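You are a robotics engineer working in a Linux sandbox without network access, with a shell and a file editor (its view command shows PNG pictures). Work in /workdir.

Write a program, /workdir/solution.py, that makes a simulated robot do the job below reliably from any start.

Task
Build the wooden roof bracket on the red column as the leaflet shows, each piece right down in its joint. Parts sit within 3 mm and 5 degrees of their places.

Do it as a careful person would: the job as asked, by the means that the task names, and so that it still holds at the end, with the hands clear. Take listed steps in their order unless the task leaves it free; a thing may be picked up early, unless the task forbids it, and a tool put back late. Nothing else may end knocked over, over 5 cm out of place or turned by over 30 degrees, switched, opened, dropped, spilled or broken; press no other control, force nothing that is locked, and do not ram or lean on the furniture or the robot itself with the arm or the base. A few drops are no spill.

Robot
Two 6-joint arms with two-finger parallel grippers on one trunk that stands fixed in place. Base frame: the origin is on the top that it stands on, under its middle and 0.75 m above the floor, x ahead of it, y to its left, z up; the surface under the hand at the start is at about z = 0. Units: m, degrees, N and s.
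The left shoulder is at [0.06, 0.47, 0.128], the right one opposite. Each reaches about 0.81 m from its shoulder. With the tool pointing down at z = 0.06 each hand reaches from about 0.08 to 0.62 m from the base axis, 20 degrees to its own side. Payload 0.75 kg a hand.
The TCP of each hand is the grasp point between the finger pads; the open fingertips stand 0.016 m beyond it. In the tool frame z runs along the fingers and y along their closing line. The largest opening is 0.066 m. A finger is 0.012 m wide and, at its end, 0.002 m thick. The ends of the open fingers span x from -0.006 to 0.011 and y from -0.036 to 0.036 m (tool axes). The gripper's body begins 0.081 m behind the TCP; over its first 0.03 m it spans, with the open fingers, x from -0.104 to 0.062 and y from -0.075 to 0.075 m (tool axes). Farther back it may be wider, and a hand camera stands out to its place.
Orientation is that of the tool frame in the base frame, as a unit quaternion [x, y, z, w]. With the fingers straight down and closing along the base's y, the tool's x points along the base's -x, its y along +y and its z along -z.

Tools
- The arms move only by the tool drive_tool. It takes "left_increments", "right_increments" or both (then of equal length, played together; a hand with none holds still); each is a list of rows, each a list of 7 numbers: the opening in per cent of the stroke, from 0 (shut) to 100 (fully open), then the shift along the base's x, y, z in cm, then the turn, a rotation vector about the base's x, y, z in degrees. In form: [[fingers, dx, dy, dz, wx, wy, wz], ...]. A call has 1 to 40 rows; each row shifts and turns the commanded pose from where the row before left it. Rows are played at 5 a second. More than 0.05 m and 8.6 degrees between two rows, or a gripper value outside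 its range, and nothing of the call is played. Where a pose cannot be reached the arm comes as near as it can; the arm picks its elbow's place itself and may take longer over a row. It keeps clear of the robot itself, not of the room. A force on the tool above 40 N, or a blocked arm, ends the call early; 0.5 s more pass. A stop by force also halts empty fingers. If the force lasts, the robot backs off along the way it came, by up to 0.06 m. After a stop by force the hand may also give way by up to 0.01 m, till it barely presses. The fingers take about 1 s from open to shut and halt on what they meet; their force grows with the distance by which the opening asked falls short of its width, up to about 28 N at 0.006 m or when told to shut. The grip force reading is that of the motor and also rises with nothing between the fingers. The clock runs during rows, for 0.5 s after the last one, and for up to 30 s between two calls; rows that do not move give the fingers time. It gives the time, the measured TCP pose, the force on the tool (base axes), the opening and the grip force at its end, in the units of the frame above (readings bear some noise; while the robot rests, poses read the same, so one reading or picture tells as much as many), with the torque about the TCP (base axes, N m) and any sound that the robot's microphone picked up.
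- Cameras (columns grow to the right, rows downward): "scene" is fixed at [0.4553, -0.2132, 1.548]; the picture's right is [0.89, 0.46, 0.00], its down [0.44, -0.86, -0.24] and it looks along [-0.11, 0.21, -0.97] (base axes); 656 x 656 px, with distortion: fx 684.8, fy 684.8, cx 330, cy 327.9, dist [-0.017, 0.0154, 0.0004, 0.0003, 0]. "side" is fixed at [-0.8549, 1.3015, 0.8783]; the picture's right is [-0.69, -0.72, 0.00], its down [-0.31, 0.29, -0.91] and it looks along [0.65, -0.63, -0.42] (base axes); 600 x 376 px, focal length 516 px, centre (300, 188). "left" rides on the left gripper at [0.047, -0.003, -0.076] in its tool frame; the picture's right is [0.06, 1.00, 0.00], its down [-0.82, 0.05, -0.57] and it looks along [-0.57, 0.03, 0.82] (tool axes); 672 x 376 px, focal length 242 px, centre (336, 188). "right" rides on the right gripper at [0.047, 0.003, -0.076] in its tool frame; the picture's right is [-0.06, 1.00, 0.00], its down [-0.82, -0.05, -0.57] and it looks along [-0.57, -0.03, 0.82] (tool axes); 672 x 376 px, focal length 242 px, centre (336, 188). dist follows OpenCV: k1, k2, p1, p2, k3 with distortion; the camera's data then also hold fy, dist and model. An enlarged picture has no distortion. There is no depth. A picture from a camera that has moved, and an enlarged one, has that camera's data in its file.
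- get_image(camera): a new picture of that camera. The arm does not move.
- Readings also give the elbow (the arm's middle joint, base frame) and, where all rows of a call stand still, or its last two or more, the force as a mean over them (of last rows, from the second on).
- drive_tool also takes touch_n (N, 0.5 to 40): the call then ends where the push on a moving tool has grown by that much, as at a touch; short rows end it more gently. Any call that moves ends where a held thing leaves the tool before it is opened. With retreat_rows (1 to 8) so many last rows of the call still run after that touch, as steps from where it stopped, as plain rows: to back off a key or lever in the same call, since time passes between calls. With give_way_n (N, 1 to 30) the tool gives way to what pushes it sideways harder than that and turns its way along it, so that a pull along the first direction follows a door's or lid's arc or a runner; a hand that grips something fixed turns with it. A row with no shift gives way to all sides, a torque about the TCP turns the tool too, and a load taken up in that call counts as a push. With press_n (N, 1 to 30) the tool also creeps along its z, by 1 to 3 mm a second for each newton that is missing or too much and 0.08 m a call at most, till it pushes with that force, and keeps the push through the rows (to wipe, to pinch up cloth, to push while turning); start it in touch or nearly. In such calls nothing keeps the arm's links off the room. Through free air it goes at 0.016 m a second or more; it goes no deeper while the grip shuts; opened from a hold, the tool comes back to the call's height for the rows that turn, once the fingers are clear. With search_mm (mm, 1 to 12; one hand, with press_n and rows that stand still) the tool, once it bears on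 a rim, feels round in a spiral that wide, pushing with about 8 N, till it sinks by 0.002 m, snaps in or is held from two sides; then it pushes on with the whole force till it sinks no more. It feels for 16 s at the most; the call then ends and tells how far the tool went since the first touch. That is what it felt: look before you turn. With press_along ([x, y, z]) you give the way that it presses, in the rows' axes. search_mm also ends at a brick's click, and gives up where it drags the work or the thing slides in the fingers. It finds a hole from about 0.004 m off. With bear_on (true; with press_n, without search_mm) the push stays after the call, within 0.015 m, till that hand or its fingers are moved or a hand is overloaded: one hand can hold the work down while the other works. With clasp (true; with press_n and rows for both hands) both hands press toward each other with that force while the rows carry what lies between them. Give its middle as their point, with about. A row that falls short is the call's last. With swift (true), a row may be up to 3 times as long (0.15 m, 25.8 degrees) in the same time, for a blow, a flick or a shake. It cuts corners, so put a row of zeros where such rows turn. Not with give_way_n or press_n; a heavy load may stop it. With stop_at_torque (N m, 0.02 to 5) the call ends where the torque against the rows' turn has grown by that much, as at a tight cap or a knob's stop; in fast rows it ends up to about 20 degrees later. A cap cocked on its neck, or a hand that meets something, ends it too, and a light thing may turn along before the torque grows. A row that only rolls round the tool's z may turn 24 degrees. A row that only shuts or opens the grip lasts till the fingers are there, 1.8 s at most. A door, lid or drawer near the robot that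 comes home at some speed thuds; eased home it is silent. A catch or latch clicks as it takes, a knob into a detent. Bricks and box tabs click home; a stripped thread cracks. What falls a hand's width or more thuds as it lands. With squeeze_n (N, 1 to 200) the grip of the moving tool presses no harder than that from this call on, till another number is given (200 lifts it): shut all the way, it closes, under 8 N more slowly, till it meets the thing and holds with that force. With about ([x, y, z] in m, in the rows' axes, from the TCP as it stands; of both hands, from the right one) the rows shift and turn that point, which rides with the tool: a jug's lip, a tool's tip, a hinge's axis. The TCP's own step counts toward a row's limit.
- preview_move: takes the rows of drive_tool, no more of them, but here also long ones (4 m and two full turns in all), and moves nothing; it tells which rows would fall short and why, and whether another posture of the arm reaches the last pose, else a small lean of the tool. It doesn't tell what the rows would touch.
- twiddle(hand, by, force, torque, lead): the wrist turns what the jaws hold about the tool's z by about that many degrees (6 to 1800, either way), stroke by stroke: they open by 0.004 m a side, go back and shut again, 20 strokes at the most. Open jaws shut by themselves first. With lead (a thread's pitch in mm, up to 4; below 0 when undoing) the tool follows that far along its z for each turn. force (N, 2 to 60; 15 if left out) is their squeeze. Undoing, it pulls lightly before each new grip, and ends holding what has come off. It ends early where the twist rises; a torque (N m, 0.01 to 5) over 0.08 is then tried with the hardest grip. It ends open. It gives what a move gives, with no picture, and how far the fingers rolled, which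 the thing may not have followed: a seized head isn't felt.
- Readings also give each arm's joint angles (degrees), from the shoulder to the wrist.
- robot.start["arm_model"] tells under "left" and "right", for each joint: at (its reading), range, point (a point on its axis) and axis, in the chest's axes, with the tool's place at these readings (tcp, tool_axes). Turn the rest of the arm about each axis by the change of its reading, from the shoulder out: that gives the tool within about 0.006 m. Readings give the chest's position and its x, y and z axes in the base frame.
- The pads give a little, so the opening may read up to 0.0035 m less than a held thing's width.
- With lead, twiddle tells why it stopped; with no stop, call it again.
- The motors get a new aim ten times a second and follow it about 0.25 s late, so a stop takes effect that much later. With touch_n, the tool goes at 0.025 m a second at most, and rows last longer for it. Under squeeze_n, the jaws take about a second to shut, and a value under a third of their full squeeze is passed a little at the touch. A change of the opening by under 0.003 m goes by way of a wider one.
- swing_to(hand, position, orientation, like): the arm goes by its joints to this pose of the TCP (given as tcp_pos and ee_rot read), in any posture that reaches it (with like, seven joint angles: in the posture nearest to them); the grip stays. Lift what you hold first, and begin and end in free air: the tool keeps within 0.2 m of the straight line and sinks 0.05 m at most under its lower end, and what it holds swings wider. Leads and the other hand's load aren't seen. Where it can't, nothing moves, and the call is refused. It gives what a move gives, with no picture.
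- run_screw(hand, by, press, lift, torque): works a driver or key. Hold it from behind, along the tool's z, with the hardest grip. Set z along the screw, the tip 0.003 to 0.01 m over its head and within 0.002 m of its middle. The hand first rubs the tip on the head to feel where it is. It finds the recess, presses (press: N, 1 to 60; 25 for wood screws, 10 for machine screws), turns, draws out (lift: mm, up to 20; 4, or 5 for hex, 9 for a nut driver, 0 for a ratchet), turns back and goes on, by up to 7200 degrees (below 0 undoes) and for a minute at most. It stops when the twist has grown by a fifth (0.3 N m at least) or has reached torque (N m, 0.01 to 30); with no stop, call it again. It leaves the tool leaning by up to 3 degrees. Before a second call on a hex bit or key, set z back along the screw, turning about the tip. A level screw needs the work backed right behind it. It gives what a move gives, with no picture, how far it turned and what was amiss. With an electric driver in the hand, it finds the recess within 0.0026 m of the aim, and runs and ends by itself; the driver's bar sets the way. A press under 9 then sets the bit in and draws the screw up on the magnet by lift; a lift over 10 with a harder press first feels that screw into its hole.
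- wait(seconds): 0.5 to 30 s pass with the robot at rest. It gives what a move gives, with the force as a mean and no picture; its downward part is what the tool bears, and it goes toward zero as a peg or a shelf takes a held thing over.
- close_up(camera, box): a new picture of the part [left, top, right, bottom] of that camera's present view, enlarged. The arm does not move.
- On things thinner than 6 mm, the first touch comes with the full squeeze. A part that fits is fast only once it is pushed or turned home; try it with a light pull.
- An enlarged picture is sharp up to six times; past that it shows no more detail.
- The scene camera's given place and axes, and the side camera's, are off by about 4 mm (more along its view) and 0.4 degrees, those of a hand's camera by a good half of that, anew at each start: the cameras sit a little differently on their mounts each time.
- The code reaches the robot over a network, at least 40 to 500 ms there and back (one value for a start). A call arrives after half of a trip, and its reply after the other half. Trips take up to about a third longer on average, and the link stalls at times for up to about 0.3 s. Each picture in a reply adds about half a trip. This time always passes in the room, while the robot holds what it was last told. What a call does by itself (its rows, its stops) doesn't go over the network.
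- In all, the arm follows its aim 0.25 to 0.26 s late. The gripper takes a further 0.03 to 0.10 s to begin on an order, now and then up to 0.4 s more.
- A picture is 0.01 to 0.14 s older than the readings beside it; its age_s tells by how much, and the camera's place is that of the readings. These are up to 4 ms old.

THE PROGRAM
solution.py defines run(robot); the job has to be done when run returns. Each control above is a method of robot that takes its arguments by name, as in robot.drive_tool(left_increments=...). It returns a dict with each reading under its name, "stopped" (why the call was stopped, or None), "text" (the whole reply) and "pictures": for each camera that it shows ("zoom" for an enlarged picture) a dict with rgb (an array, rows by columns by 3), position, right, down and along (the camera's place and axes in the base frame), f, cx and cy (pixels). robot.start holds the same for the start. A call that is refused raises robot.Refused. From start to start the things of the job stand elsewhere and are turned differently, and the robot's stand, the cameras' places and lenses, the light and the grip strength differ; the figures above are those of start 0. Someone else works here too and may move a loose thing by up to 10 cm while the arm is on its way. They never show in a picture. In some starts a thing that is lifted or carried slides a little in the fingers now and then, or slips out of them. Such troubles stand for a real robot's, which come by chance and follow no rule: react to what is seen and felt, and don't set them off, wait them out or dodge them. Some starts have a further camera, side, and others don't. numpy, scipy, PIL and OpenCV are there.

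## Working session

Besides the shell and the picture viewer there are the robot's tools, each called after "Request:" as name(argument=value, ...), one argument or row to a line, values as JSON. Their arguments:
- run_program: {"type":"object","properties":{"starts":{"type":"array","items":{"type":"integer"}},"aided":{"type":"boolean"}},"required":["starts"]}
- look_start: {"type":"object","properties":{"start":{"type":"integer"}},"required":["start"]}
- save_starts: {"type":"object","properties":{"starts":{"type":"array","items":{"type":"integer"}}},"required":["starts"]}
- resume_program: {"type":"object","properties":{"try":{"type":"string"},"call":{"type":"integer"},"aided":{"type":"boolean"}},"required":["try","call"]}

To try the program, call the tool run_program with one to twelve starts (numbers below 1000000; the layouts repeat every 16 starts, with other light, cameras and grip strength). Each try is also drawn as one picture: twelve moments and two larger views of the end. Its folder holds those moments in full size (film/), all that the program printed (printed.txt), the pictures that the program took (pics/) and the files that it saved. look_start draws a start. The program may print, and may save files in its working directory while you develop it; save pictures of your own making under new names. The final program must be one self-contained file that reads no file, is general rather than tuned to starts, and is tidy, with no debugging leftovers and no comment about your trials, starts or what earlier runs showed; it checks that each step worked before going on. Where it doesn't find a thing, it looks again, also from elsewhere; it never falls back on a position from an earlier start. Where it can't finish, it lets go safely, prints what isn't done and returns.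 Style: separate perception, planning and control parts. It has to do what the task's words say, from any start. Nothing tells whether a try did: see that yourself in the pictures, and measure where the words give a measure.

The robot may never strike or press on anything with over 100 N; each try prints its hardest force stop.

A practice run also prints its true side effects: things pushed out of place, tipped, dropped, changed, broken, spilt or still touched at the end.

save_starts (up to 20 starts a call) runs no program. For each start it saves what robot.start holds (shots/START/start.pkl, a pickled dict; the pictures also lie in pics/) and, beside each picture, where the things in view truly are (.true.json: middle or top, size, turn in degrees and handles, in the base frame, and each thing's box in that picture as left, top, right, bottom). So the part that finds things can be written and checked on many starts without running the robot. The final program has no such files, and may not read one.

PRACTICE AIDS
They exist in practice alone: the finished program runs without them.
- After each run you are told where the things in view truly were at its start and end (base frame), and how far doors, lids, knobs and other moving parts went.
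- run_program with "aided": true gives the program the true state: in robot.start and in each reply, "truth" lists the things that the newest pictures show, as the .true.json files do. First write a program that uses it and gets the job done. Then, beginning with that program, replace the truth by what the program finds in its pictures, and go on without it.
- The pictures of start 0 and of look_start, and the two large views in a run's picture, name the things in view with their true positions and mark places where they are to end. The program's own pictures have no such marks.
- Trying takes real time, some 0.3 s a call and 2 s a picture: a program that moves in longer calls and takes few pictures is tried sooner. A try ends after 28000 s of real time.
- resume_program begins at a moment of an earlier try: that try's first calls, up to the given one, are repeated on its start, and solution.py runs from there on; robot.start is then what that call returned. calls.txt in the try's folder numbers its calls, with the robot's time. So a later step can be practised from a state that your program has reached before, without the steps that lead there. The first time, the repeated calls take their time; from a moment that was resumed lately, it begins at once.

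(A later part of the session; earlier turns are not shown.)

```bash
cd /workdir; cat src/d_tracker.py src/e_finder.py
```

```text
from c_model import *

# =============================================================================================
# Perception: pictures, and the fit of solid models to their edges
# =============================================================================================

# Each paint as log(red / green), log(blue / green), with the table's grey at zero.
PAINTS = [(NEUTRAL, 0.0, 0.0), (NEUTRAL, 0.01, -0.10), (NEUTRAL, -0.06, 0.14),
          (WOOD, 0.15, -0.22), (GREEN, -0.30, -0.11), (BLUE, -0.26, 0.36), (RED, 0.48, 0.0)]


def tints(rgb):
    logs = np.log(cv2.GaussianBlur(rgb.astype(np.float32), (0, 0), 0.8) + 8)
    return np.dstack([logs[..., 0] - logs[..., 1], logs[..., 2] - logs[..., 1]])


class Picture:
    """A pinhole picture. Pixel i covers the coordinates from i to i + 1."""

    def __init__(self, data, grey=None):
        self.f, self.centre = data['f'], np.array([data['cx'], data['cy']])
        self.rgb = np.asarray(data['rgb'])
        self.size = np.array(self.rgb.shape[1::-1])
        self.camera = camera_pose(data)
        self.smooth = cv2.GaussianBlur(self.rgb.astype(np.float32), (0, 0), 0.7)
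        self.tints = tints(self.rgb)
        self.grey = np.zeros(2) if grey is None else grey

    @cached_property
    def paints(self):
        """For each colour, how surely each pixel shows it, from 0 to 1."""
        tint = self.tints - self.grey.astype(np.float32)
        costs = np.array([(tint[..., 0] - a) ** 2 + (tint[..., 1] - b) ** 2 for _, a, b in PAINTS])
        odds = np.exp(np.maximum(costs.min(0) - costs, -0.2) / 0.009)
        odds /= odds.sum(0)
        return {colour: own for (colour, _, _), own in zip(PAINTS, odds) if colour != NEUTRAL}

    def project(self, points, camera):
        """Pixels and depths of points, seen from the given pose of the camera."""
        local = apply(inverse(camera), points)
        depth = np.maximum(local[..., 2], 1e-4)
        return local[..., :2] / depth[..., None] * self.f + self.centre, depth

    def rays(self, pixels, camera):
        flat = (np.asarray(pixels, float) - self.centre) / self.f
        local = np.concatenate([flat, np.ones(flat.shape[:-1] + (1,))], axis=-1)
        return local @ camera[:3, :3].T

    def contains(self, pixels, margin=0):
        return np.all((pixels > margin) & (pixels < self.size - margin), axis=-1)


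def sample(image, pixels):
    at = (pixels - 0.5).astype(np.float32)
    return cv2.remap(image, at[..., 0], at[..., 1], cv2.INTER_LINEAR, borderMode=cv2.BORDER_REPLICATE)


def first_hits(origin, rays, bodies):
    """For each ray: how many of its lengths lie before the first body, its colour, its index."""
    depth, colour = np.full(len(rays), np.inf), np.full(len(rays), NEUTRAL)
    which = np.full(len(rays), -1)
    directions = unit(rays)
    for index, body in enumerate(bodies):
        back = inverse(body.world)
        towards = body.middle - origin
        near = np.nonzero(towards @ towards - (directions @ towards) ** 2 < body.solid.radius ** 2)[0]
        if len(near):
            hit, paint = body.solid.cast(apply(back, origin), rays[near] @ back[:3, :3].T)
            nearer = hit < depth[near]
            depth[near[nearer]], colour[near[nearer]], which[near[nearer]] = hit[nearer], paint[nearer], index
    return depth, colour, which


@dataclass
class View:
    """A picture, the body that is its camera, and bodies that only stand in the way."""
    picture: Picture
    camera: Body
    screens: list

    @property
    def origin(self):
        return self.camera.world[:3, 3]

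    def project(self, points):
        return self.picture.project(points, self.camera.world)[0]

    def on_level(self, pixels, z):
        """The points at height z that these pixels show."""
        rays = self.picture.rays(pixels, self.camera.world)
        return self.origin + rays * ((z - self.origin[2]) / np.minimum(rays[..., 2:], -1e-3))

    def cover(self, body, others):
        """How much of the body should be in sight, and how much of that has its colour (0 to 1)."""
        corners = self.project(apply(body.world, body.solid.corners))
        pixels = np.array(list(itertools.product(*np.linspace(corners.min(0), corners.max(0), 36).T)))
        rays = self.picture.rays(pixels, self.camera.world)
        depth, colour, _ = first_hits(self.origin, rays, [body])
        own = np.isfinite(depth) & (colour != STONE)
        pixels, rays, depth, colour = pixels[own], rays[own], depth[own], colour[own]
        seen = self.picture.contains(pixels) & (first_hits(self.origin, rays, others + self.screens)[0] > depth)
        agree = sum(sample(self.picture.paints[paint], pixels[None, seen & (colour == paint)]).sum()
                    for paint in np.unique(colour[seen]))
        return seen.sum() / max(1, len(seen)), agree / max(1, seen.sum())


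class Outline:
    """Points on the edges that a camera should see of some bodies."""

    def __init__(self, view, bodies, stride):
        picture, camera = view.picture, view.camera.world
        origin = camera[:3, 3]
        columns = []
        for index, body in enumerate(bodies):
            solid, world = body.solid, body.world
            facing = np.einsum('nfk,nk->nf', solid.faces, unit(apply(inverse(world), origin) - solid.points))
            sharp = np.sum(solid.faces[:, 0] * solid.faces[:, 1], axis=1) < 0.85
            rim = facing.min(1) <= 0
            points = apply(world, solid.points)
            pixels, depth = picture.project(points, camera)
            along = picture.project(points + solid.tangents @ world[:3, :3].T * solid.spacing, camera)[0] - pixels
            every = np.maximum(1, np.round(stride / np.maximum(norm(along, axis=1), 0.05))).astype(int)
            keep = (facing.max(1) > 0) & (rim | sharp) & (depth > 0.02) & picture.contains(pixels, 4)
            keep &= (solid.edge_ranks % every == np.minimum(every // 2, 2)) & (rim | (solid.edge_colours < STONE))
            normal = unit(along[keep, ::-1] * [1, -1])
            outward = solid.faces[keep].sum(1) @ world[:3, :3].T
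            back_face = solid.faces[np.nonzero(keep)[0], facing[keep].argmin(1)] @ world[:3, :3].T
            outward = np.where(rim[keep, None], unit(outward) + 0.01 * back_face, outward)
            side = picture.project(points[keep] + 1e-4 * outward, camera)[0] - pixels[keep]
            normal *= np.where(np.sum(side * normal, axis=1) < 0, -1, 1)[:, None]
            columns.append((np.full(keep.sum(), index), solid.points[keep], points[keep], pixels[keep], normal,
                            rim[keep], solid.edge_colours[keep], solid.edge_ids[keep] + 1000 * index))
        owner, local, points, pixels, normal, rim, colour, edge = map(np.concatenate, zip(*columns))
        rays = points - origin
        depth = first_hits(origin, rays, bodies + view.screens)[0]
        keep = (1 - depth) * norm(rays, axis=1) < 0.4 * MM
        behind = np.full(len(keep), -1)
        probe = keep & rim
        outer_rays = picture.rays(pixels[probe] + 2.0 * normal[probe], camera)
        behind[probe] = first_hits(origin, outer_rays, bodies)[1]
        self.bodies, self.owner, self.local = bodies, owner[keep], local[keep]
        self.normal, self.colour, self.edge = normal[keep], colour[keep], edge[keep]
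        self.border = (rim & (behind != colour))[keep]

    def __len__(self):
        return len(self.owner)

    def points(self):
        worlds = np.array([body.world for body in self.bodies])[self.owner]
        return np.einsum('nij,nj->ni', worlds[:, :3, :3], self.local) + worlds[:, :3, 3]


def colour_steps(picture, outline, pixels, reach):
    """Offsets along the normals to where each edge's colour ends, and which were found."""
    width = 3 if reach < 10 else 5
    steps = np.arange(-reach - width, reach + width + 1.0)
    lines = pixels[:, None] + steps[None, :, None] * outline.normal[:, None]
    profile = np.zeros(lines.shape[:2], np.float32)
    for colour in (WOOD, GREEN, BLUE, RED):
        own = outline.border & (outline.colour == colour)
        if own.any():
            profile[own] = sample(picture.paints[colour], lines[own])
    kernel = np.r_[np.ones(width), 0, -np.ones(width)][None] / width
    drop = cv2.filter2D(profile, -1, kernel)[:, width:-width]
    steps = steps[width:-width]
    best = np.argmax(drop * (1 - 0.4 * (steps / reach) ** 2), axis=1)
    return steps[best], drop[np.arange(len(best)), best] > 0.45


def contrast_steps(picture, outline, pixels, reach):
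    """Offsets along the normals to the nearest clear edge in the picture, and which were found."""
    steps = np.arange(-reach - 1, reach + 1.01, 0.5)
    lines = pixels[:, None] + steps[None, :, None] * outline.normal[:, None]
    along = outline.normal[:, None, ::-1] * [1, -1]
    profile = sum(sample(picture.smooth, lines + side * along) for side in (-2, -1, 0, 1, 2)) / 5
    slope = norm(profile[:, 2:] - profile[:, :-2], axis=2)
    inner = slope[:, 1:-1]
    peaks = (inner >= slope[:, :-2]) & (inner > slope[:, 2:])
    steps = steps[2:-2]
    best = np.argmax(peaks * np.sqrt(inner) * np.exp(-0.5 * (steps / (0.7 * reach)) ** 2), axis=1)
    rows = np.arange(len(best))
    before, peak, after = (slope[rows, best + i] for i in range(3))
    refined = steps[best] + 0.25 * (before - after) / np.minimum(before - 2 * peak + after, -1e-6)
    clear = peak > 1.2 + 0.012 * profile.mean((1, 2)) + 1.3 * slope.min(1)
    return refined, peaks[rows, best] & clear


# The stages of a fit: how many pixels to search, and whether by colour or by contrast.
COARSE = ((24, True), (24, True), (12, True), (6, True), (3, False), (2, False), (2, False))
MEDIUM = COARSE[2:]
FINE = ((5, True), (3, False), (2, False), (2, False))


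class Fit:
    """Adjusts the poses of some bodies till their edges lie on those in the pictures."""

    def __init__(self):
        self.bodies, self.homes, self.stiffness = [], [], []
        self.views, self.expected, self.found = [], Counter(), Counter()

    def free(self, body, shift, turn, axes=np.eye(3), home=None):
        """Lets a body stray from its home by about so much, along and about the given axes."""
        own = body.world[:3, :3].T @ axes
        self.bodies.append(body)
        self.homes.append(body.local.copy() if home is None else home)
        self.stiffness += [own / np.broadcast_to(spread, 3) ** 2 @ own.T for spread in (shift, turn)]
        return self

    def run(self, views, bodies, stages=MEDIUM):
        prior = block_diag(*self.stiffness)
        self.views = views
        for number, (reach, by_colour) in enumerate(stages if bodies else ()):
            if number == 0 or stages[number - 1] != stages[number]:
                outlines = [Outline(view, bodies, 8 if by_colour else 5) for view in views]
            terms = [self._measure(view, outline, reach, by_colour)
                     for view, outline in zip(views, outlines) if len(outline)]
            if not terms:
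                break
            rows, offsets, weights, owner, expected = map(np.concatenate, zip(*terms))
            strayed = np.concatenate([step_between(home, body.local) for home, body in zip(self.homes, self.bodies)])
            step = np.zeros(len(strayed))
            for scale in np.geomspace(reach / 2, max(0.6, reach / 6), 4):
                trust = weights / (1 + ((offsets - rows @ step) / scale) ** 2) ** 2
                weight = prior + rows.T @ (rows * trust[:, None])
                step = np.linalg.solve(weight, rows.T @ (trust * offsets) - prior @ strayed)
            for body, own in zip(self.bodies, step.reshape(-1, 6)):
                body.local = nudged(body.local, own)
            good = np.abs(offsets - rows @ step) < (2.5 if by_colour else 1.2)
            for index, body in enumerate(bodies):
                self.expected[body] = int(np.sum(expected == index))
                self.found[body] = int(np.sum(good & (owner == index)))
        return self

    def share(self, *bodies):
        """How much of these bodies' edges the pictures bear out, from 0 to 1."""
        return sum(self.found[body] for body in bodies) / (3 + sum(self.expected[body] for body in bodies))

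    def _jacobian(self, points, gradients, body):
        """How gradients . points changes with the poses, for points that ride on the body."""
        rows = np.zeros((len(points), len(self.bodies), 6))
        for link in body.chain():
            if link in self.bodies:
                world = link.world
                gradient = gradients @ world[:3, :3]
                rows[:, self.bodies.index(link)] = np.c_[gradient, np.cross(apply(inverse(world), points), gradient)]
        return rows.reshape(len(points), 6 * len(self.bodies))

    def _measure(self, view, outline, reach, by_colour):
        picture, camera = view.picture, view.camera
        points, world = outline.points(), camera.world
        pixels, depth = picture.project(points, world)
        offsets, found = (colour_steps if by_colour else contrast_steps)(picture, outline, pixels, reach)
        usable = outline.border & (outline.colour < STONE) if by_colour else np.ones(len(outline), bool)
        points, depth, normal, owner = points[found], depth[found], outline.normal[found], outline.owner[found]
        inward = -np.sum(normal * (pixels[found] - picture.centre), axis=1) / picture.f
        gradients = np.c_[normal, inward] @ world[:3, :3].T * (picture.f / depth)[:, None]
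        rows = -self._jacobian(points, gradients, camera)
        for index in np.unique(owner):
            own = owner == index
            rows[own] += self._jacobian(points[own], gradients[own], outline.bodies[index])
        # The points of one edge share its errors, so that a long edge counts for little more than a short one.
        _, edge, count = np.unique(outline.edge[found], return_inverse=True, return_counts=True)
        slack = np.where(outline.colour[found] == STONE, 0.4, np.where(outline.border[found], 0.06, 0.12)) * MM
        shared = (slack * picture.f / depth) ** 2 + (1.0 if by_colour else 0.15) ** 2
        weights = 1 / (0.4 ** 2 + shared * count[edge] / 2)
        return rows, offsets[found], weights, owner, outline.owner[usable]


def register(mover, views, bodies, reach):
    """Shifts a body, and all that it carries, to where the colours' borders best match the pictures."""
    steps = np.linspace(-reach, reach, 13)
    shifts = np.array(box(steps, steps, steps))
    scores = np.ones(len(shifts))
    for view in views:
        outline = Outline(view, bodies, 20)
        signs = np.array([(mover in body.chain()) - (mover in view.camera.chain()) for body in bodies])[outline.owner]
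        for colour, paint in view.picture.paints.items():
            own = outline.border & (outline.colour == colour) & (signs != 0)
            if own.any():
                points = outline.points()[own] + shifts[:, None] * signs[own, None]
                pixels, depth = view.picture.project(points, view.camera.world)
                across = outline.normal[own] * (reach / 7 * view.picture.f / depth)[..., None]
                scores += np.sum(sample(paint, pixels - across) - sample(paint, pixels + across), axis=1)
    best = shifts[np.argmax(scores * (1 - 0.25 * np.sum(shifts ** 2, axis=1) / reach ** 2))]
    mover.local = nudged(mover.local, np.r_[best @ mover.world[:3, :3], 0, 0, 0])
from d_tracker import *

# ---------------------------------------------------------------------------------------------
# Finding things without knowing where they are
# ---------------------------------------------------------------------------------------------

MID_LEVEL = 14 * MM


def stitched(tiles):
    """One picture's data from close-ups of the same camera."""
    f = min(tile['f'] for tile in tiles)
    corners = [(np.array([[0, 0], tile['rgb'].shape[1::-1]]) - [tile['cx'], tile['cy']]) * f / tile['f']
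               for tile in tiles]
    low, high = np.floor(np.min(corners, axis=(0, 1))), np.ceil(np.max(corners, axis=(0, 1)))
    rgb = np.zeros((*(high - low).astype(int)[::-1], 3), np.uint8)
    for tile, corner in zip(tiles, corners):
        scale = f / tile['f']
        warp = np.c_[np.eye(2) * scale, corner[0] - low + (scale - 1) / 2]
        cv2.warpAffine(np.asarray(tile['rgb']), warp, rgb.shape[1::-1], rgb, cv2.INTER_LINEAR, cv2.BORDER_TRANSPARENT)
    return dict(tiles[0], rgb=rgb, f=f, cx=-low[0], cy=-low[1])


def table_grey(view):
    """The tint that the table has in this camera."""
    points = np.dstack([AREA, np.zeros(AREA.shape[:2])])[30:270:2, 40:-40:2]
    pixels = view.project(points)
    inside = view.picture.contains(pixels)
    light, tint = sample(view.picture.smooth, pixels).mean(2)[inside], sample(view.picture.tints, pixels)[inside]
    return np.median(tint[light > 0.55 * np.percentile(light, 85)], axis=0)


def fill_hull(image, points, value):
    """Fills the convex hull of points, given as (column, row)."""
    fixed = np.round(np.clip(points, -2e4, 2e4) * 16).astype(np.int32)
    cv2.fillConvexPoly(image, cv2.convexHull(fixed), value, cv2.LINE_8, 4)


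def grown(mask, cells):
    return cv2.dilate(mask.astype(np.uint8), np.ones((2 * cells + 1,) * 2, np.uint8)) > 0


class Overhead:
    """A view redrawn as a map, cell by cell as in AREA, of what lies at about the given level."""

    def __init__(self, view, known, level=MID_LEVEL):
        self.view, self.level = view, level
        points = np.dstack([AREA, np.full(AREA.shape[:2], level)])
        pixels = view.project(points)
        steep = norm(points - view.origin, axis=2) < 2 * (view.origin[2] - level)
        self.light = sample(view.picture.smooth, pixels).mean(2)
        self.open = view.picture.contains(pixels, 2) & steep & ~self.covered(known + view.screens)
        self.paints = {colour: sample(paint, pixels) * self.open for colour, paint in view.picture.paints.items()}
        table = np.percentile(self.light[self.open], 60) if self.open.any() else 0.0
        self.lit = self.open & (self.light > 0.3 * table)

    @property
    def coloured(self):
        return sum(self.paints.values()) > 0.5

    def shadow(self, points):
        """Where the points seem to lie on the map."""
        origin = self.view.origin
        return origin + (points - origin) * (origin[2] - self.level) / np.maximum(origin[2] - points[:, 2:], 0.01)

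    def covered(self, bodies):
        mask = np.zeros(AREA.shape[:2], np.uint8)
        for body in bodies:
            for lump in body.solid.lumps:
                fill_hull(mask, to_cells(self.shadow(apply(body.world, lump)))[:, ::-1], 1)
        return grown(mask, 1)

    def stamp(self, kind, frame, centre, half):
        """The silhouette of a piece, in a square of cells round a centre."""
        image = np.zeros((2 * half + 1, 2 * half + 1), np.float32)
        for lump in itertools.compress(kind.solid.lumps, kind.solid.colours == kind.colour):
            fill_hull(image, (self.shadow(apply(frame, lump))[:, 1::-1] - centre[1::-1]) / CELL + half, 1.0)
        return image

    def guesses(self, blob, kind, toppled):
        """For each way that the piece may lie: how well its best place explains the blob, and the piece there."""
        evidence = np.where(blob, self.paints[kind.colour], -1.0 * (self.lit & ~self.coloured)).astype(np.float32)
        cells = np.argwhere(blob)
        low, high = cells.min(0), cells.max(0) + 1
        centre = np.r_[AREA_LOW + cells.mean(0) * CELL, 0.0]
        half = int(1.6 * kind.solid.radius / CELL)
        room = half if kind.solid.high[2] > 50 * MM else 0
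        patch = np.pad(evidence, half + room)[low[0]:high[0] + 2 * (half + room), low[1]:high[1] + 2 * (half + room)]
        for number, rest in enumerate(kind.rests(toppled)):
            period = 2 * np.pi / (1 if number else kind.symmetry)
            for yaw in np.linspace(0, period, int(period * kind.solid.radius / (6 * MM)) + 1, endpoint=False):
                frame = pose(centre + 2 * MM * UP, rot_z(yaw)) @ rest
                stamp = self.stamp(kind, frame, centre, half)
                scores = cv2.matchTemplate(patch, stamp, cv2.TM_CCORR)
                best = np.array(np.unravel_index(scores.argmax(), scores.shape))
                shift = np.r_[AREA_LOW + (low + best - room) * CELL, 0.0] - centre
                yield scores.max() - 0.1 * stamp.sum(), Piece(kind, shifted(frame, shift))

    def ends_show(self, bar):
        """Whether the map shows that a bar does not go on beyond either end."""
        for end in (-1, 1):
            beyond = box(end * (bar.solid.high[0] + np.arange(6, 15, 2) * MM), (-3 * MM, 3 * MM), [bar.solid.middle[2]])
            cells = np.round(to_cells(self.shadow(apply(bar.world, beyond)))).astype(int)
            cells = tuple(np.clip(cells, 0, np.array(self.lit.shape) - 1).T)
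            if np.mean(self.lit[cells] & (self.paints[bar.kind.colour][cells] < 0.5)) < 0.5:
                return False
        return True

    def identify(self, blob, kinds, known, toppled, slack):
        """The piece that a blob shows, if its edges and its colour bear it out."""
        guesses = [guess for kind in kinds for guess in self.guesses(blob, kind, toppled)]
        top = max(score for score, _ in guesses)
        view = View(self.view.picture, self.view.camera, self.view.screens + known)
        best, best_share = None, 0.45
        for score, piece in guesses:
            if top > 0 and score > (0.7 if piece.kind.solid.radius < 50 * MM else 0.92) * top:
                fit = Fit().free(piece, (0.01, 0.01, slack * MM), (slack * DEG / 2, slack * DEG / 2, 10 * DEG))
                share = fit.run([view], [piece], FINE).share(piece)
                if share > best_share:
                    best, best_share = piece, share
        if best and np.prod(view.cover(best, [])) > 0.6 and (not best.kind.is_bar or self.ends_show(best)):
            return best
        return None

    def find(self, wanted, known, toppled=False, slack=1.0):
        """The pieces that lie in full sight, at most so many of each kind as are wanted.

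        They are wiped off the map. Slack grows with the doubt about the camera's pose.
        """
        found = []
        for colour, paint in self.paints.items():
            untried = paint > 0.5
            while kinds := [kind for kind in wanted - Counter(piece.kind for piece in found) if kind.colour == colour]:
                joined = cv2.morphologyEx(untried.astype(np.uint8), cv2.MORPH_CLOSE, np.ones((3, 3), np.uint8))
                labels = cv2.connectedComponents(joined)[1]
                sizes = np.bincount(labels[untried], minlength=1)
                if sizes.max() * CELL ** 2 < (20 * MM) ** 2:
                    break
                blob = untried & (labels == sizes.argmax())
                piece = self.identify(blob, kinds, known + found, toppled, slack)
                if piece:
                    found.append(piece)
                    blob = self.covered([piece])
                    for each in self.paints.values():
                        each[blob] = 0
                untried &= ~blob
        return found

    def steps(self):
        """Where the brightness changes abruptly, as it does at a tray's rim."""
        light = np.log(self.light + 5)
        return cv2.morphologyEx(light, cv2.MORPH_GRADIENT, np.ones((3, 3), np.uint8)) > 0.17


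def find_leaflet(view):
    """The leaflet: the outline of a leaning sheet that is lighter inside, with print on it."""
    light = np.log(view.picture.smooth.mean(2) + 5)
    pixel = norm(view.origin - [0.5, 0, 0.1]) / view.picture.f
    paper = cv2.GaussianBlur(light, (0, 0), 2 * MM / pixel)
    ink = cv2.GaussianBlur(np.minimum(np.abs(light - paper), 0.2), (0, 0), 12 * MM / pixel)
    shares = np.linspace(0.03, 0.97, 10)[:, None]
    rim = np.vstack([SHEET[i - 1] + shares * (SHEET[i] - SHEET[i - 1]) for i in range(4)])
    inward = np.repeat([unit(SHEET[(i + 1) % 4] - SHEET[i]) for i in range(4)], len(shares), axis=0)
    face = SHEET.mean(0) + 0.6 * (rim - SHEET.mean(0))

    def scores(places, yaw, width):
        def at(image, points):
            return sample(image, view.project(places[:, None] + points @ rot_z(yaw).T))
        step = np.clip(at(paper, rim + width * inward) - at(paper, rim - width * inward), -0.1, 0.2)
        return step.mean(1) + 2 * at(ink, face).mean(1)

    best = np.array([0.55, 0.1, 0.0])
    for reach, step in (((0.2, 0.4, 30 * DEG), 8 * MM), ((0.012, 0.012, 3 * DEG), 2 * MM)):
        xs, ys = (np.arange(-extent, extent, step) for extent in reach[:2])
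        places = np.array(box(best[0] + xs, best[1] + ys, [0.0]))
        yaws = best[2] + np.arange(-reach[2], reach[2], step / 0.25)
        table = np.array([scores(places, yaw, step + 2 * MM) for yaw in yaws])
        turn, place = np.unravel_index(table.argmax(), table.shape)
        best = np.r_[places[place, :2], yaws[turn]]
    return Body(pose((*best[:2], 0), rot_z(best[2])), LEAFLET)
```

```bash
cd /workdir; cat src/f_eyes.py src/h_drive.py
```

```text
from e_finder import *

# ---------------------------------------------------------------------------------------------
# Looking: takes pictures and keeps the model in step with them
# ---------------------------------------------------------------------------------------------

BORNE_OUT = 0.4  # the share of a piece's edges that has to be found


class Eyes:
    def __init__(self, robot, site):
        self.robot, self.site = robot, site
        self.lenses = {name: Picture(robot.start['pictures'][name]) for name in SIDES + ('scene',)}
        self.greys = {name: table_grey(View(lens, Body(lens.camera), [])) for name, lens in self.lenses.items()}
        self.interest = np.zeros(AREA.shape[:2], np.float32)  # how likely each cell is to hold a missing piece

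    def close_up(self, camera, low, high):
        corners = np.round(np.r_[low, high]).astype(int).tolist()
        return self.robot.close_up(camera=camera, box=corners)['pictures']['zoom']

    def shoot(self, hand, spot=None, radius=np.inf):
        """A view from a hand's camera, enlarged to a ball round the spot."""
        lens = self.lenses[hand.side]
        centre, depth = (lens.centre, 1.0) if spot is None else lens.project(spot, hand.camera.world)
        size = lens.size * np.clip(2 * radius * lens.f / depth / lens.size[1], 0.2, 1.0)
        low = np.clip(centre - size / 2, 0, lens.size - size)
        picture = Picture(self.close_up(hand.side, low, low + size), self.greys[hand.side])
        hand.stand_at(picture.camera @ inverse(hand.mount))
        return View(picture, hand.camera, [body for body in self.site.screens() if body is not hand.palm])

    def fingers_view(self, hand):
        """A view of the hand's own fingertips, and these as bodies that stay as they are now."""
        tips = [Body(body.local, solid_from_mm(finger(sign)[:1]), hand.tool) for sign, body in hand.fingers.items()]
        roots = [Body(body.local, solid_from_mm(finger(sign)[1:], spacing=None), hand.tool)
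                 for sign, body in hand.fingers.items()]
        view = self.shoot(hand, hand.tool.world[:3, 3], 25 * MM + hand.opening / 3)
        return View(view.picture, view.camera, roots), tips

    @staticmethod
    def calibrate(hand, view, tips):
        """Finds where the camera really sits on the hand."""
        fit = Fit().free(hand.camera, 3 * MM, 0.2 * DEG, home=hand.mount)
        fit.run([view], tips, ((20, False), (14, False), (8, False), (4, False), (2, False)))
        return fit.share(*tips) > 0.5

    # Finding what is missing

    def lose(self, piece, fallen=False):
        """Forgets where a piece is; it is first sought near its last place."""
        if piece in self.site.loose:
            self.site.loose.remove(piece)
        self.site.mishaps += fallen
        self.suspect(piece.world[:2, 3], np.inf if fallen else 0.1)

    def lose_bracket(self):
        self.site.lost = self.site.column
        self.site.seats[0].piece = None
        self.suspect(self.site.lost.world[:2, 3], 0.1)

    def tire_of(self, spot):
        self.interest *= 1 - 0.8 * np.exp(-(norm(AREA - spot[:2], axis=2) / 0.08) ** 2)

    def suspect(self, centre=(0.3, 0.1), spread=np.inf):
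        inside = np.all((AREA > AREA_LOW + 0.05) & (AREA < AREA_HIGH - 0.05), axis=2)
        self.interest = inside / (1 + (norm(AREA - centre, axis=2) / spread) ** 4)

    def survey(self):
        """Looks over the table with the scene camera, close-up by close-up."""
        site, lens = self.site, self.lenses['scene']
        cells = AREA[self.interest > 0.05][::7]
        pixels = np.vstack([lens.project(np.c_[cells, np.full(len(cells), z)], lens.camera)[0] for z in (0.0, 0.2)])
        size = lens.size * 0.35
        corners = np.array(list(itertools.product(*np.linspace((0, 0), lens.size - size, 3).T)))
        tiles = [self.close_up('scene', low, low + size) for low in corners
                 if np.all((pixels > low) & (pixels < low + size), axis=1).any()]
        if tiles:
            picture = Picture(stitched(tiles), self.greys['scene'])
            view = View(picture, Body(picture.camera), site.screens() + site.held)
            site.leaflet = site.leaflet or find_leaflet(view)
            for piece in list(site.loose):
                seen, agree = view.cover(piece, site.built + [site.leaflet])
                if seen > 0.6 and agree < 0.4:
                    site.loose.remove(piece)
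            self.take_in(view, 1.0)

    def search(self, hand, spot):
        """Looks for missing pieces with a hand's camera."""
        self.take_in(self.look([hand], spot, np.inf, [hand]).views[0], 4.0)

    def take_in(self, view, slack):
        site = self.site
        known = site.loose + [site.leaflet]
        if not site.column:
            self.find_bracket(view, known, slack)
        known += site.built
        overhead, wanted = Overhead(view, known), site.missing() - Counter([COLUMN])
        found = overhead.find(wanted, known, site.mishaps > 0, slack)
        site.loose += found
        pieces = grown(overhead.covered(site.loose), 4)
        self.interest[overhead.lit | pieces | overhead.covered([site.leaflet] + site.built[:1])] = 0
        self.interest[overhead.coloured & ~pieces] = 6
        site.rough[overhead.open] = (overhead.steps() | overhead.coloured | ~overhead.lit)[overhead.open]
        site.rough[pieces] = 0

    def find_bracket(self, view, known, slack):
        """Finds the column, together with what is built on it."""
        site = self.site
        above = [seat.piece for seat in site.seats[1:] if seat.piece]
        kind = COLUMN
        if above:
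            back = inverse(above[0].carrier.world)
            lumps = [(apply(back @ piece.world, lump), colour) for piece in [above[0].carrier] + above
                     for lump, colour in zip(piece.solid.lumps, piece.solid.colours)]
            kind = Kind('bracket', Solid(lumps), ([WOOD] + [p.kind.colour for p in above if p.kind.is_bar])[-1], 1)
        level = kind.solid.high[2] - MID_LEVEL
        for piece in Overhead(view, known, level).find(Counter([kind]), known, slack=slack):
            yaw = yaw_of(piece.world) if above else 90 * DEG + wrap(yaw_of(piece.world), 90 * DEG)
            site.seats[0].piece = above[0].carrier if above else piece
            site.column.local = pose(piece.world[:3, 3] * [1, 1, 0], rot_z(yaw))

    # Following what is known

    def look(self, hands, spot, radius, fresh=(), needed=()):
        """Fits the hands and the pieces round a spot to what these hands' cameras see.

        The fresh hands have come far since their last look. If one of the needed groups of pieces
        is not borne out, the model stays as it was and the result is None.
        """
        site = self.site
        views = [self.shoot(hand, spot, radius) for hand in hands]
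        held = [hand.held for hand in hands if hand.held]
        pieces = [piece for piece in site.built + site.loose
                  if norm(piece.middle - spot) < piece.solid.radius + 0.16]
        restore = snapshot(pieces + held + [hand.tool for hand in hands])
        for hand, view in zip(hands, views):
            if hand in fresh and pieces:
                if hand.held:
                    register(hand.held, [view], [hand.held], 6 * MM)
                register(hand.tool, [view], pieces + held, 30 * MM)
                self.fit([hand], [view], pieces + held, COARSE[:4], fresh)
        fit = self.fit(hands, views, pieces + held, MEDIUM, fresh)
        if any(fit.share(*group) < BORNE_OUT for group in needed):
            restore()
            return None
        for hand in hands:
            hand.note_sighting()
        return fit

    def inspect(self, hands, seat, radius):
        """Finds a piece that has just been let go: it may have sunk into its seat, or hang above it."""
        site, piece = self.site, seat.piece
        views = [self.shoot(hand, piece.middle, radius) for hand in hands]
        bodies = site.built + [hand.tool for hand in hands]
        restore, outcomes = snapshot(bodies), []
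        for guess in (inverse(piece.carrier.world) @ site.target(seat), piece.local):
            restore()
            piece.local = guess
            fit = self.fit(hands, views, site.built, MEDIUM, unsure=piece)
            outcomes.append((fit.share(piece) + fit.share(*site.built), fit, snapshot(bodies)))
        _, fit, take_up = max(outcomes, key=lambda outcome: outcome[0])
        take_up()
        for hand in hands:
            hand.note_sighting()
        return fit

    def look_in_hand(self, hand):
        """Finds how the held piece lies in the fingers, even if it has slid or swung round the pads."""
        piece = hand.held
        view = self.shoot(hand, hand.tool.world[:3, 3], 70 * MM if piece.kind.is_bar else 42 * MM)
        before, outcomes = piece.local, []
        for swing in np.array([0, -12, 12, -25, 25, -40, 40]) * DEG:
            piece.local = pose(PAD, rot_y(swing)) @ pose(-PAD) @ before
            register(piece, [view], [piece], 10 * MM if swing else 6 * MM)
            piece.local[1, 3] -= apply(piece.local, piece.solid.middle)[1]
            fit = Fit().free(piece, np.array([3, 1, 3]) * MM, np.array([2, 6, 2]) * DEG, hand.tool.world[:3, :3])
            outcomes.append((fit.run([view], [piece], COARSE).share(piece) - 0.1 * abs(swing), fit, piece.local))
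            if outcomes[0][0] > 0.7:
                break
        share, fit, local = max(outcomes, key=lambda outcome: outcome[0])
        piece.local = local if share > BORNE_OUT else before
        return fit

    def fit(self, hands, views, bodies, stages, fresh=(), unsure=None):
        fit = Fit()
        for hand in hands:
            doubt = 1.0 if hand in fresh else 0.3
            fit.free(hand.tool, 8 * MM * doubt, 2.5 * DEG * doubt)
            if hand.held:
                fit.free(hand.held, np.array([2, 0.4, 2]) * MM, np.array([0.7, 3, 0.7]) * DEG, hand.tool.world[:3, :3])
        for seat in self.site.seats[1:]:
            if seat.piece in bodies and seat.piece is not unsure:
                rock = 1.0 * DEG if seat.kind is LARGE else 0.15 * DEG
                fit.free(seat.piece, (*seat.play[:2], 0.1 * MM), (rock, rock, seat.play[2]), seat.piece.world[:3, :3],
                         seat.home)
        for piece in bodies:
            if piece is unsure:
                fit.free(piece, 4 * MM, 6 * DEG)
            elif piece in self.site.loose:
                fit.free(piece, 2 * MM, np.array([0.4, 0.4, 3]) * DEG, home=piece.resting())
        return fit.run(views, bodies, stages)
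from g_planner import *

# =============================================================================================
# Control: one arm
# =============================================================================================


class Setback(Exception):
    """Something did not work, and the step has to be begun anew."""


class Friction:
    """How far the aims have to lead the joints; a Kalman filter learns it from the moves.

    The lead has four parts of six values each: the offset of the commanded pose, the give under
    the arm's weight, a local remainder, and the band of friction within which a joint stays stuck.
    """
    OFFSET, LOCAL = slice(0, 6), slice(12, 18)
    SCATTER = np.array([0.07, 0.17, 0.28, 0.12, 0.22, 0.14]) * DEG

    def __init__(self, kinematics):
        self.kinematics = kinematics
        self.values = np.r_[np.zeros(6), np.array([0, 2.3, 0.8, 6, 4, 0]) * DEG, np.zeros(6), np.ones(6)]
        self.covariance = np.diag(np.r_[[4 * MM] * 3, [0.8 * DEG] * 3, np.array([0, 1, 1, 5, 5, 0]) * DEG,
                                        [0.25 * DEG] * 6, [0, 0.2, 0, 0, 0, 0]] ** 2)

    def rows(self, joints, ways):
        tool = self.kinematics.tool(joints)
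        offset = np.linalg.solve(self.kinematics.jacobian(joints, tool[:3, 3]), block_diag(np.eye(3), tool[:3, :3]))
        levers = self.kinematics.jacobian(joints, apply(tool, (0, 0, -0.12)))[2]
        bands = np.array([0.15, 0.25 - 1.15 * levers[SHOULDER], 0.28, 0.15, 0.15, 0.16]) * DEG
        return np.hstack([offset, np.diag(levers), np.eye(6), np.diag(ways * bands)])

    def aim_for(self, joints, ways):
        """The aim that brings each joint here from below (way 1) or from above (way -1)."""
        return joints + self.rows(joints, ways) @ self.values

    def ways(self, joints, aim):
        """Where in their bands of friction the joints rest, from -1 to 1."""
        middle = self.aim_for(joints, 0)
        return (aim - middle) / (self.aim_for(joints, 1) - middle)

    def forget(self, part, share, spread):
        keep = np.ones(len(self.values))
        keep[part] = np.sqrt(1 - share)
        self.values, self.covariance = keep * self.values, np.outer(keep, keep) * self.covariance
        self.covariance[part, part] += share * spread ** 2 * np.eye(6)

    def learn(self, joints, aim, ways, travelled):
        """Takes in where the joints have come to rest; a way of 0 tells nothing."""
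        self.forget(self.LOCAL, min(1.0, 0.02 + travelled), 0.25 * DEG)
        rows = self.rows(joints, ways)[ways != 0]
        spread = rows @ self.covariance @ rows.T + np.diag(self.SCATTER[ways != 0] ** 2)
        gain = self.covariance @ rows.T @ np.linalg.inv(spread)
        self.values += gain @ ((aim - joints)[ways != 0] - rows @ self.values)
        self.covariance -= gain @ rows @ self.covariance


class Drive:
    """Moves one arm."""

    def __init__(self, robot, hand):
        self.robot, self.hand, self.kinematics = robot, hand, hand.kinematics
        self.friction = Friction(hand.kinematics)
        self.aim, self.command = hand.joints, hand.reading
        self.opening = STROKE

    def rows_to(self, aim, stride):
        """Rows, none longer than the stride, that take the command to this aim."""
        count = 1
        while True:
            tools = [self.command] + [self.kinematics.tool(each) for each in np.linspace(self.aim, aim, count + 1)[1:]]
            steps = np.array([np.r_[after[:3, 3] - before[:3, 3], to_turn(after[:3, :3] @ before[:3, :3].T)]
                              for before, after in zip(tools, tools[1:])])
            excess = max(norm(steps[:, :3], axis=1).max() / stride, norm(steps[:, 3:], axis=1).max() / (8 * DEG))
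            if excess <= 1:
                break
            count = max(count + 1, int(count * excess))
        self.aim, self.command = aim, tools[-1]
        return [[100 * self.opening / STROKE, *step[:3] * 100, *step[3:] / DEG] for step in steps]

    def play(self, aims, stride=0.03):
        """Sends the arm through these aims."""
        hand, before = self.hand, self.hand.angles
        rows = np.array([row for aim in aims for row in self.rows_to(aim, stride)])
        for first in range(0, len(rows), 40):
            reply = self.robot.drive_tool(**{hand.side + '_increments': rows[first:first + 40].tolist()})
            hand.read(reply)
            if reply['stopped']:
                self.aim, self.command = hand.joints, hand.reading
                self.friction.forget(Friction.OFFSET, 1.0, np.r_[[4 * MM] * 3, [0.8 * DEG] * 3])
                raise Setback(f'the {hand.side} arm was stopped: {reply["stopped"]}')
        moved = hand.angles - before
        if len(aims) > 1:
            ways = np.sign(aims[-1] - aims[-2]) * (np.abs(aims[-1] - aims[-2]) > 2 * DEG)
        else:
            strained = np.trunc(np.clip(self.friction.ways(hand.angles, self.aim), -1, 1))
            ways = np.where(np.abs(moved) > 0.15 * DEG, np.sign(moved), strained)
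        self.friction.learn(hand.angles, self.aim, ways, norm(moved))
        if hand.held and self.opening == 0 and hand.opening < 8 * MM:
            raise Setback(f'the {hand.held.kind.name} has slipped out')

    def grip(self, opening):
        self.opening = opening
        self.play([self.aim])

    def follow(self, path, stride=0.03):
        """Goes through these postures."""
        legs = np.diff([self.hand.joints, *path], axis=0)
        self.play([self.friction.aim_for(joints, np.clip(leg / (0.3 * DEG), -1, 1)) for joints, leg in zip(path, legs)],
                  stride)
        if np.abs(self.hand.angles - path[-1]).max() > 8 * DEG:
            raise Setback(f'the {self.hand.side} arm has not got to where it was sent')

    def nudge(self, change):
        """Turns some joints a little, and eases the others so that they stay stuck."""
        angles = self.hand.angles
        ways = np.where(change != 0, np.sign(change), np.clip(self.friction.ways(angles, self.aim), -0.3, 0.3))
        self.play([self.friction.aim_for(angles + change, ways)], 0.01)

    def misfit(self, body, goal, tolerance, on_arc):
        """How far a body on the tool is from its goal, and what each joint does about that (in tolerances).

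        On the arc, it only has to be where the shoulder alone will bring it down to the goal.
        """
        now = body.world
        error = np.r_[goal[:3, 3] - now[:3, 3], to_turn(goal[:3, :3] @ now[:3, :3].T)]
        effect = self.kinematics.jacobian(self.hand.joints, now[:3, 3])
        shear = np.eye(6)
        if on_arc:
            shear[:, 2] = -effect[:, SHOULDER] / effect[2, SHOULDER]
            shear[2, 2] = 1
        weigh = block_diag(goal[:3, :3].T, goal[:3, :3].T) @ shear / tolerance[:, None]
        return weigh @ error, weigh @ effect

    @staticmethod
    def within(error, factor=1.0):
        return max(norm(error[:2]), *np.abs(error[2:])) <= factor

    def settle(self, body, goal, tolerance, on_arc=False, tries=12):
        """Brings a body on the tool to its goal, stirring as few joints as will do."""
        for _ in range(tries):
            error, effect = self.misfit(body, goal, tolerance, on_arc)
            if self.within(error):
                return True
            best_cost, best = np.inf, None
            for chosen in map(np.array, itertools.islice(itertools.product((False, True), repeat=6), 1, None)):
                own = effect[:, chosen] * DEG
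                turn = np.linalg.solve(own.T @ own + 0.5 * np.eye(chosen.sum()), own.T @ error)
                cost = np.sum((error - own @ turn) ** 2) + 0.5 * turn @ turn + np.sum((0.06 * own) ** 2 + 0.01)
                if cost < best_cost:
                    best_cost, best = cost, np.zeros(6)
                    best[chosen] = 0.9 * turn * DEG
            self.nudge(best)
        return self.within(self.misfit(body, goal, tolerance, on_arc)[0])

    def sink(self, body, level, step=5 * MM):
        """Lowers a body on the tool to a level by the shoulder alone; False if it is held up on the way."""
        shoulder, stuck = np.eye(6)[SHOULDER], 0
        steady = self.friction.aim_for(self.hand.angles, 0)
        while (left := body.world[2, 3] - level) > 1.2 * MM and stuck < 3:
            lever = -self.kinematics.jacobian(self.hand.joints, body.world[:3, 3])[2, SHOULDER]
            lower = self.friction.aim_for(self.hand.angles + shoulder * min(left, step) / lever, shoulder)
            self.play([np.where(shoulder, lower, steady)], 0.02)
            stuck = stuck + 1 if body.world[2, 3] - level > left - 0.4 * MM else 0
        return stuck < 3

    def rise(self, height):
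        """Lifts the tool by the shoulder alone."""
        self.follow([swung_up(self.hand, self.hand.joints, height)], 0.01)
```

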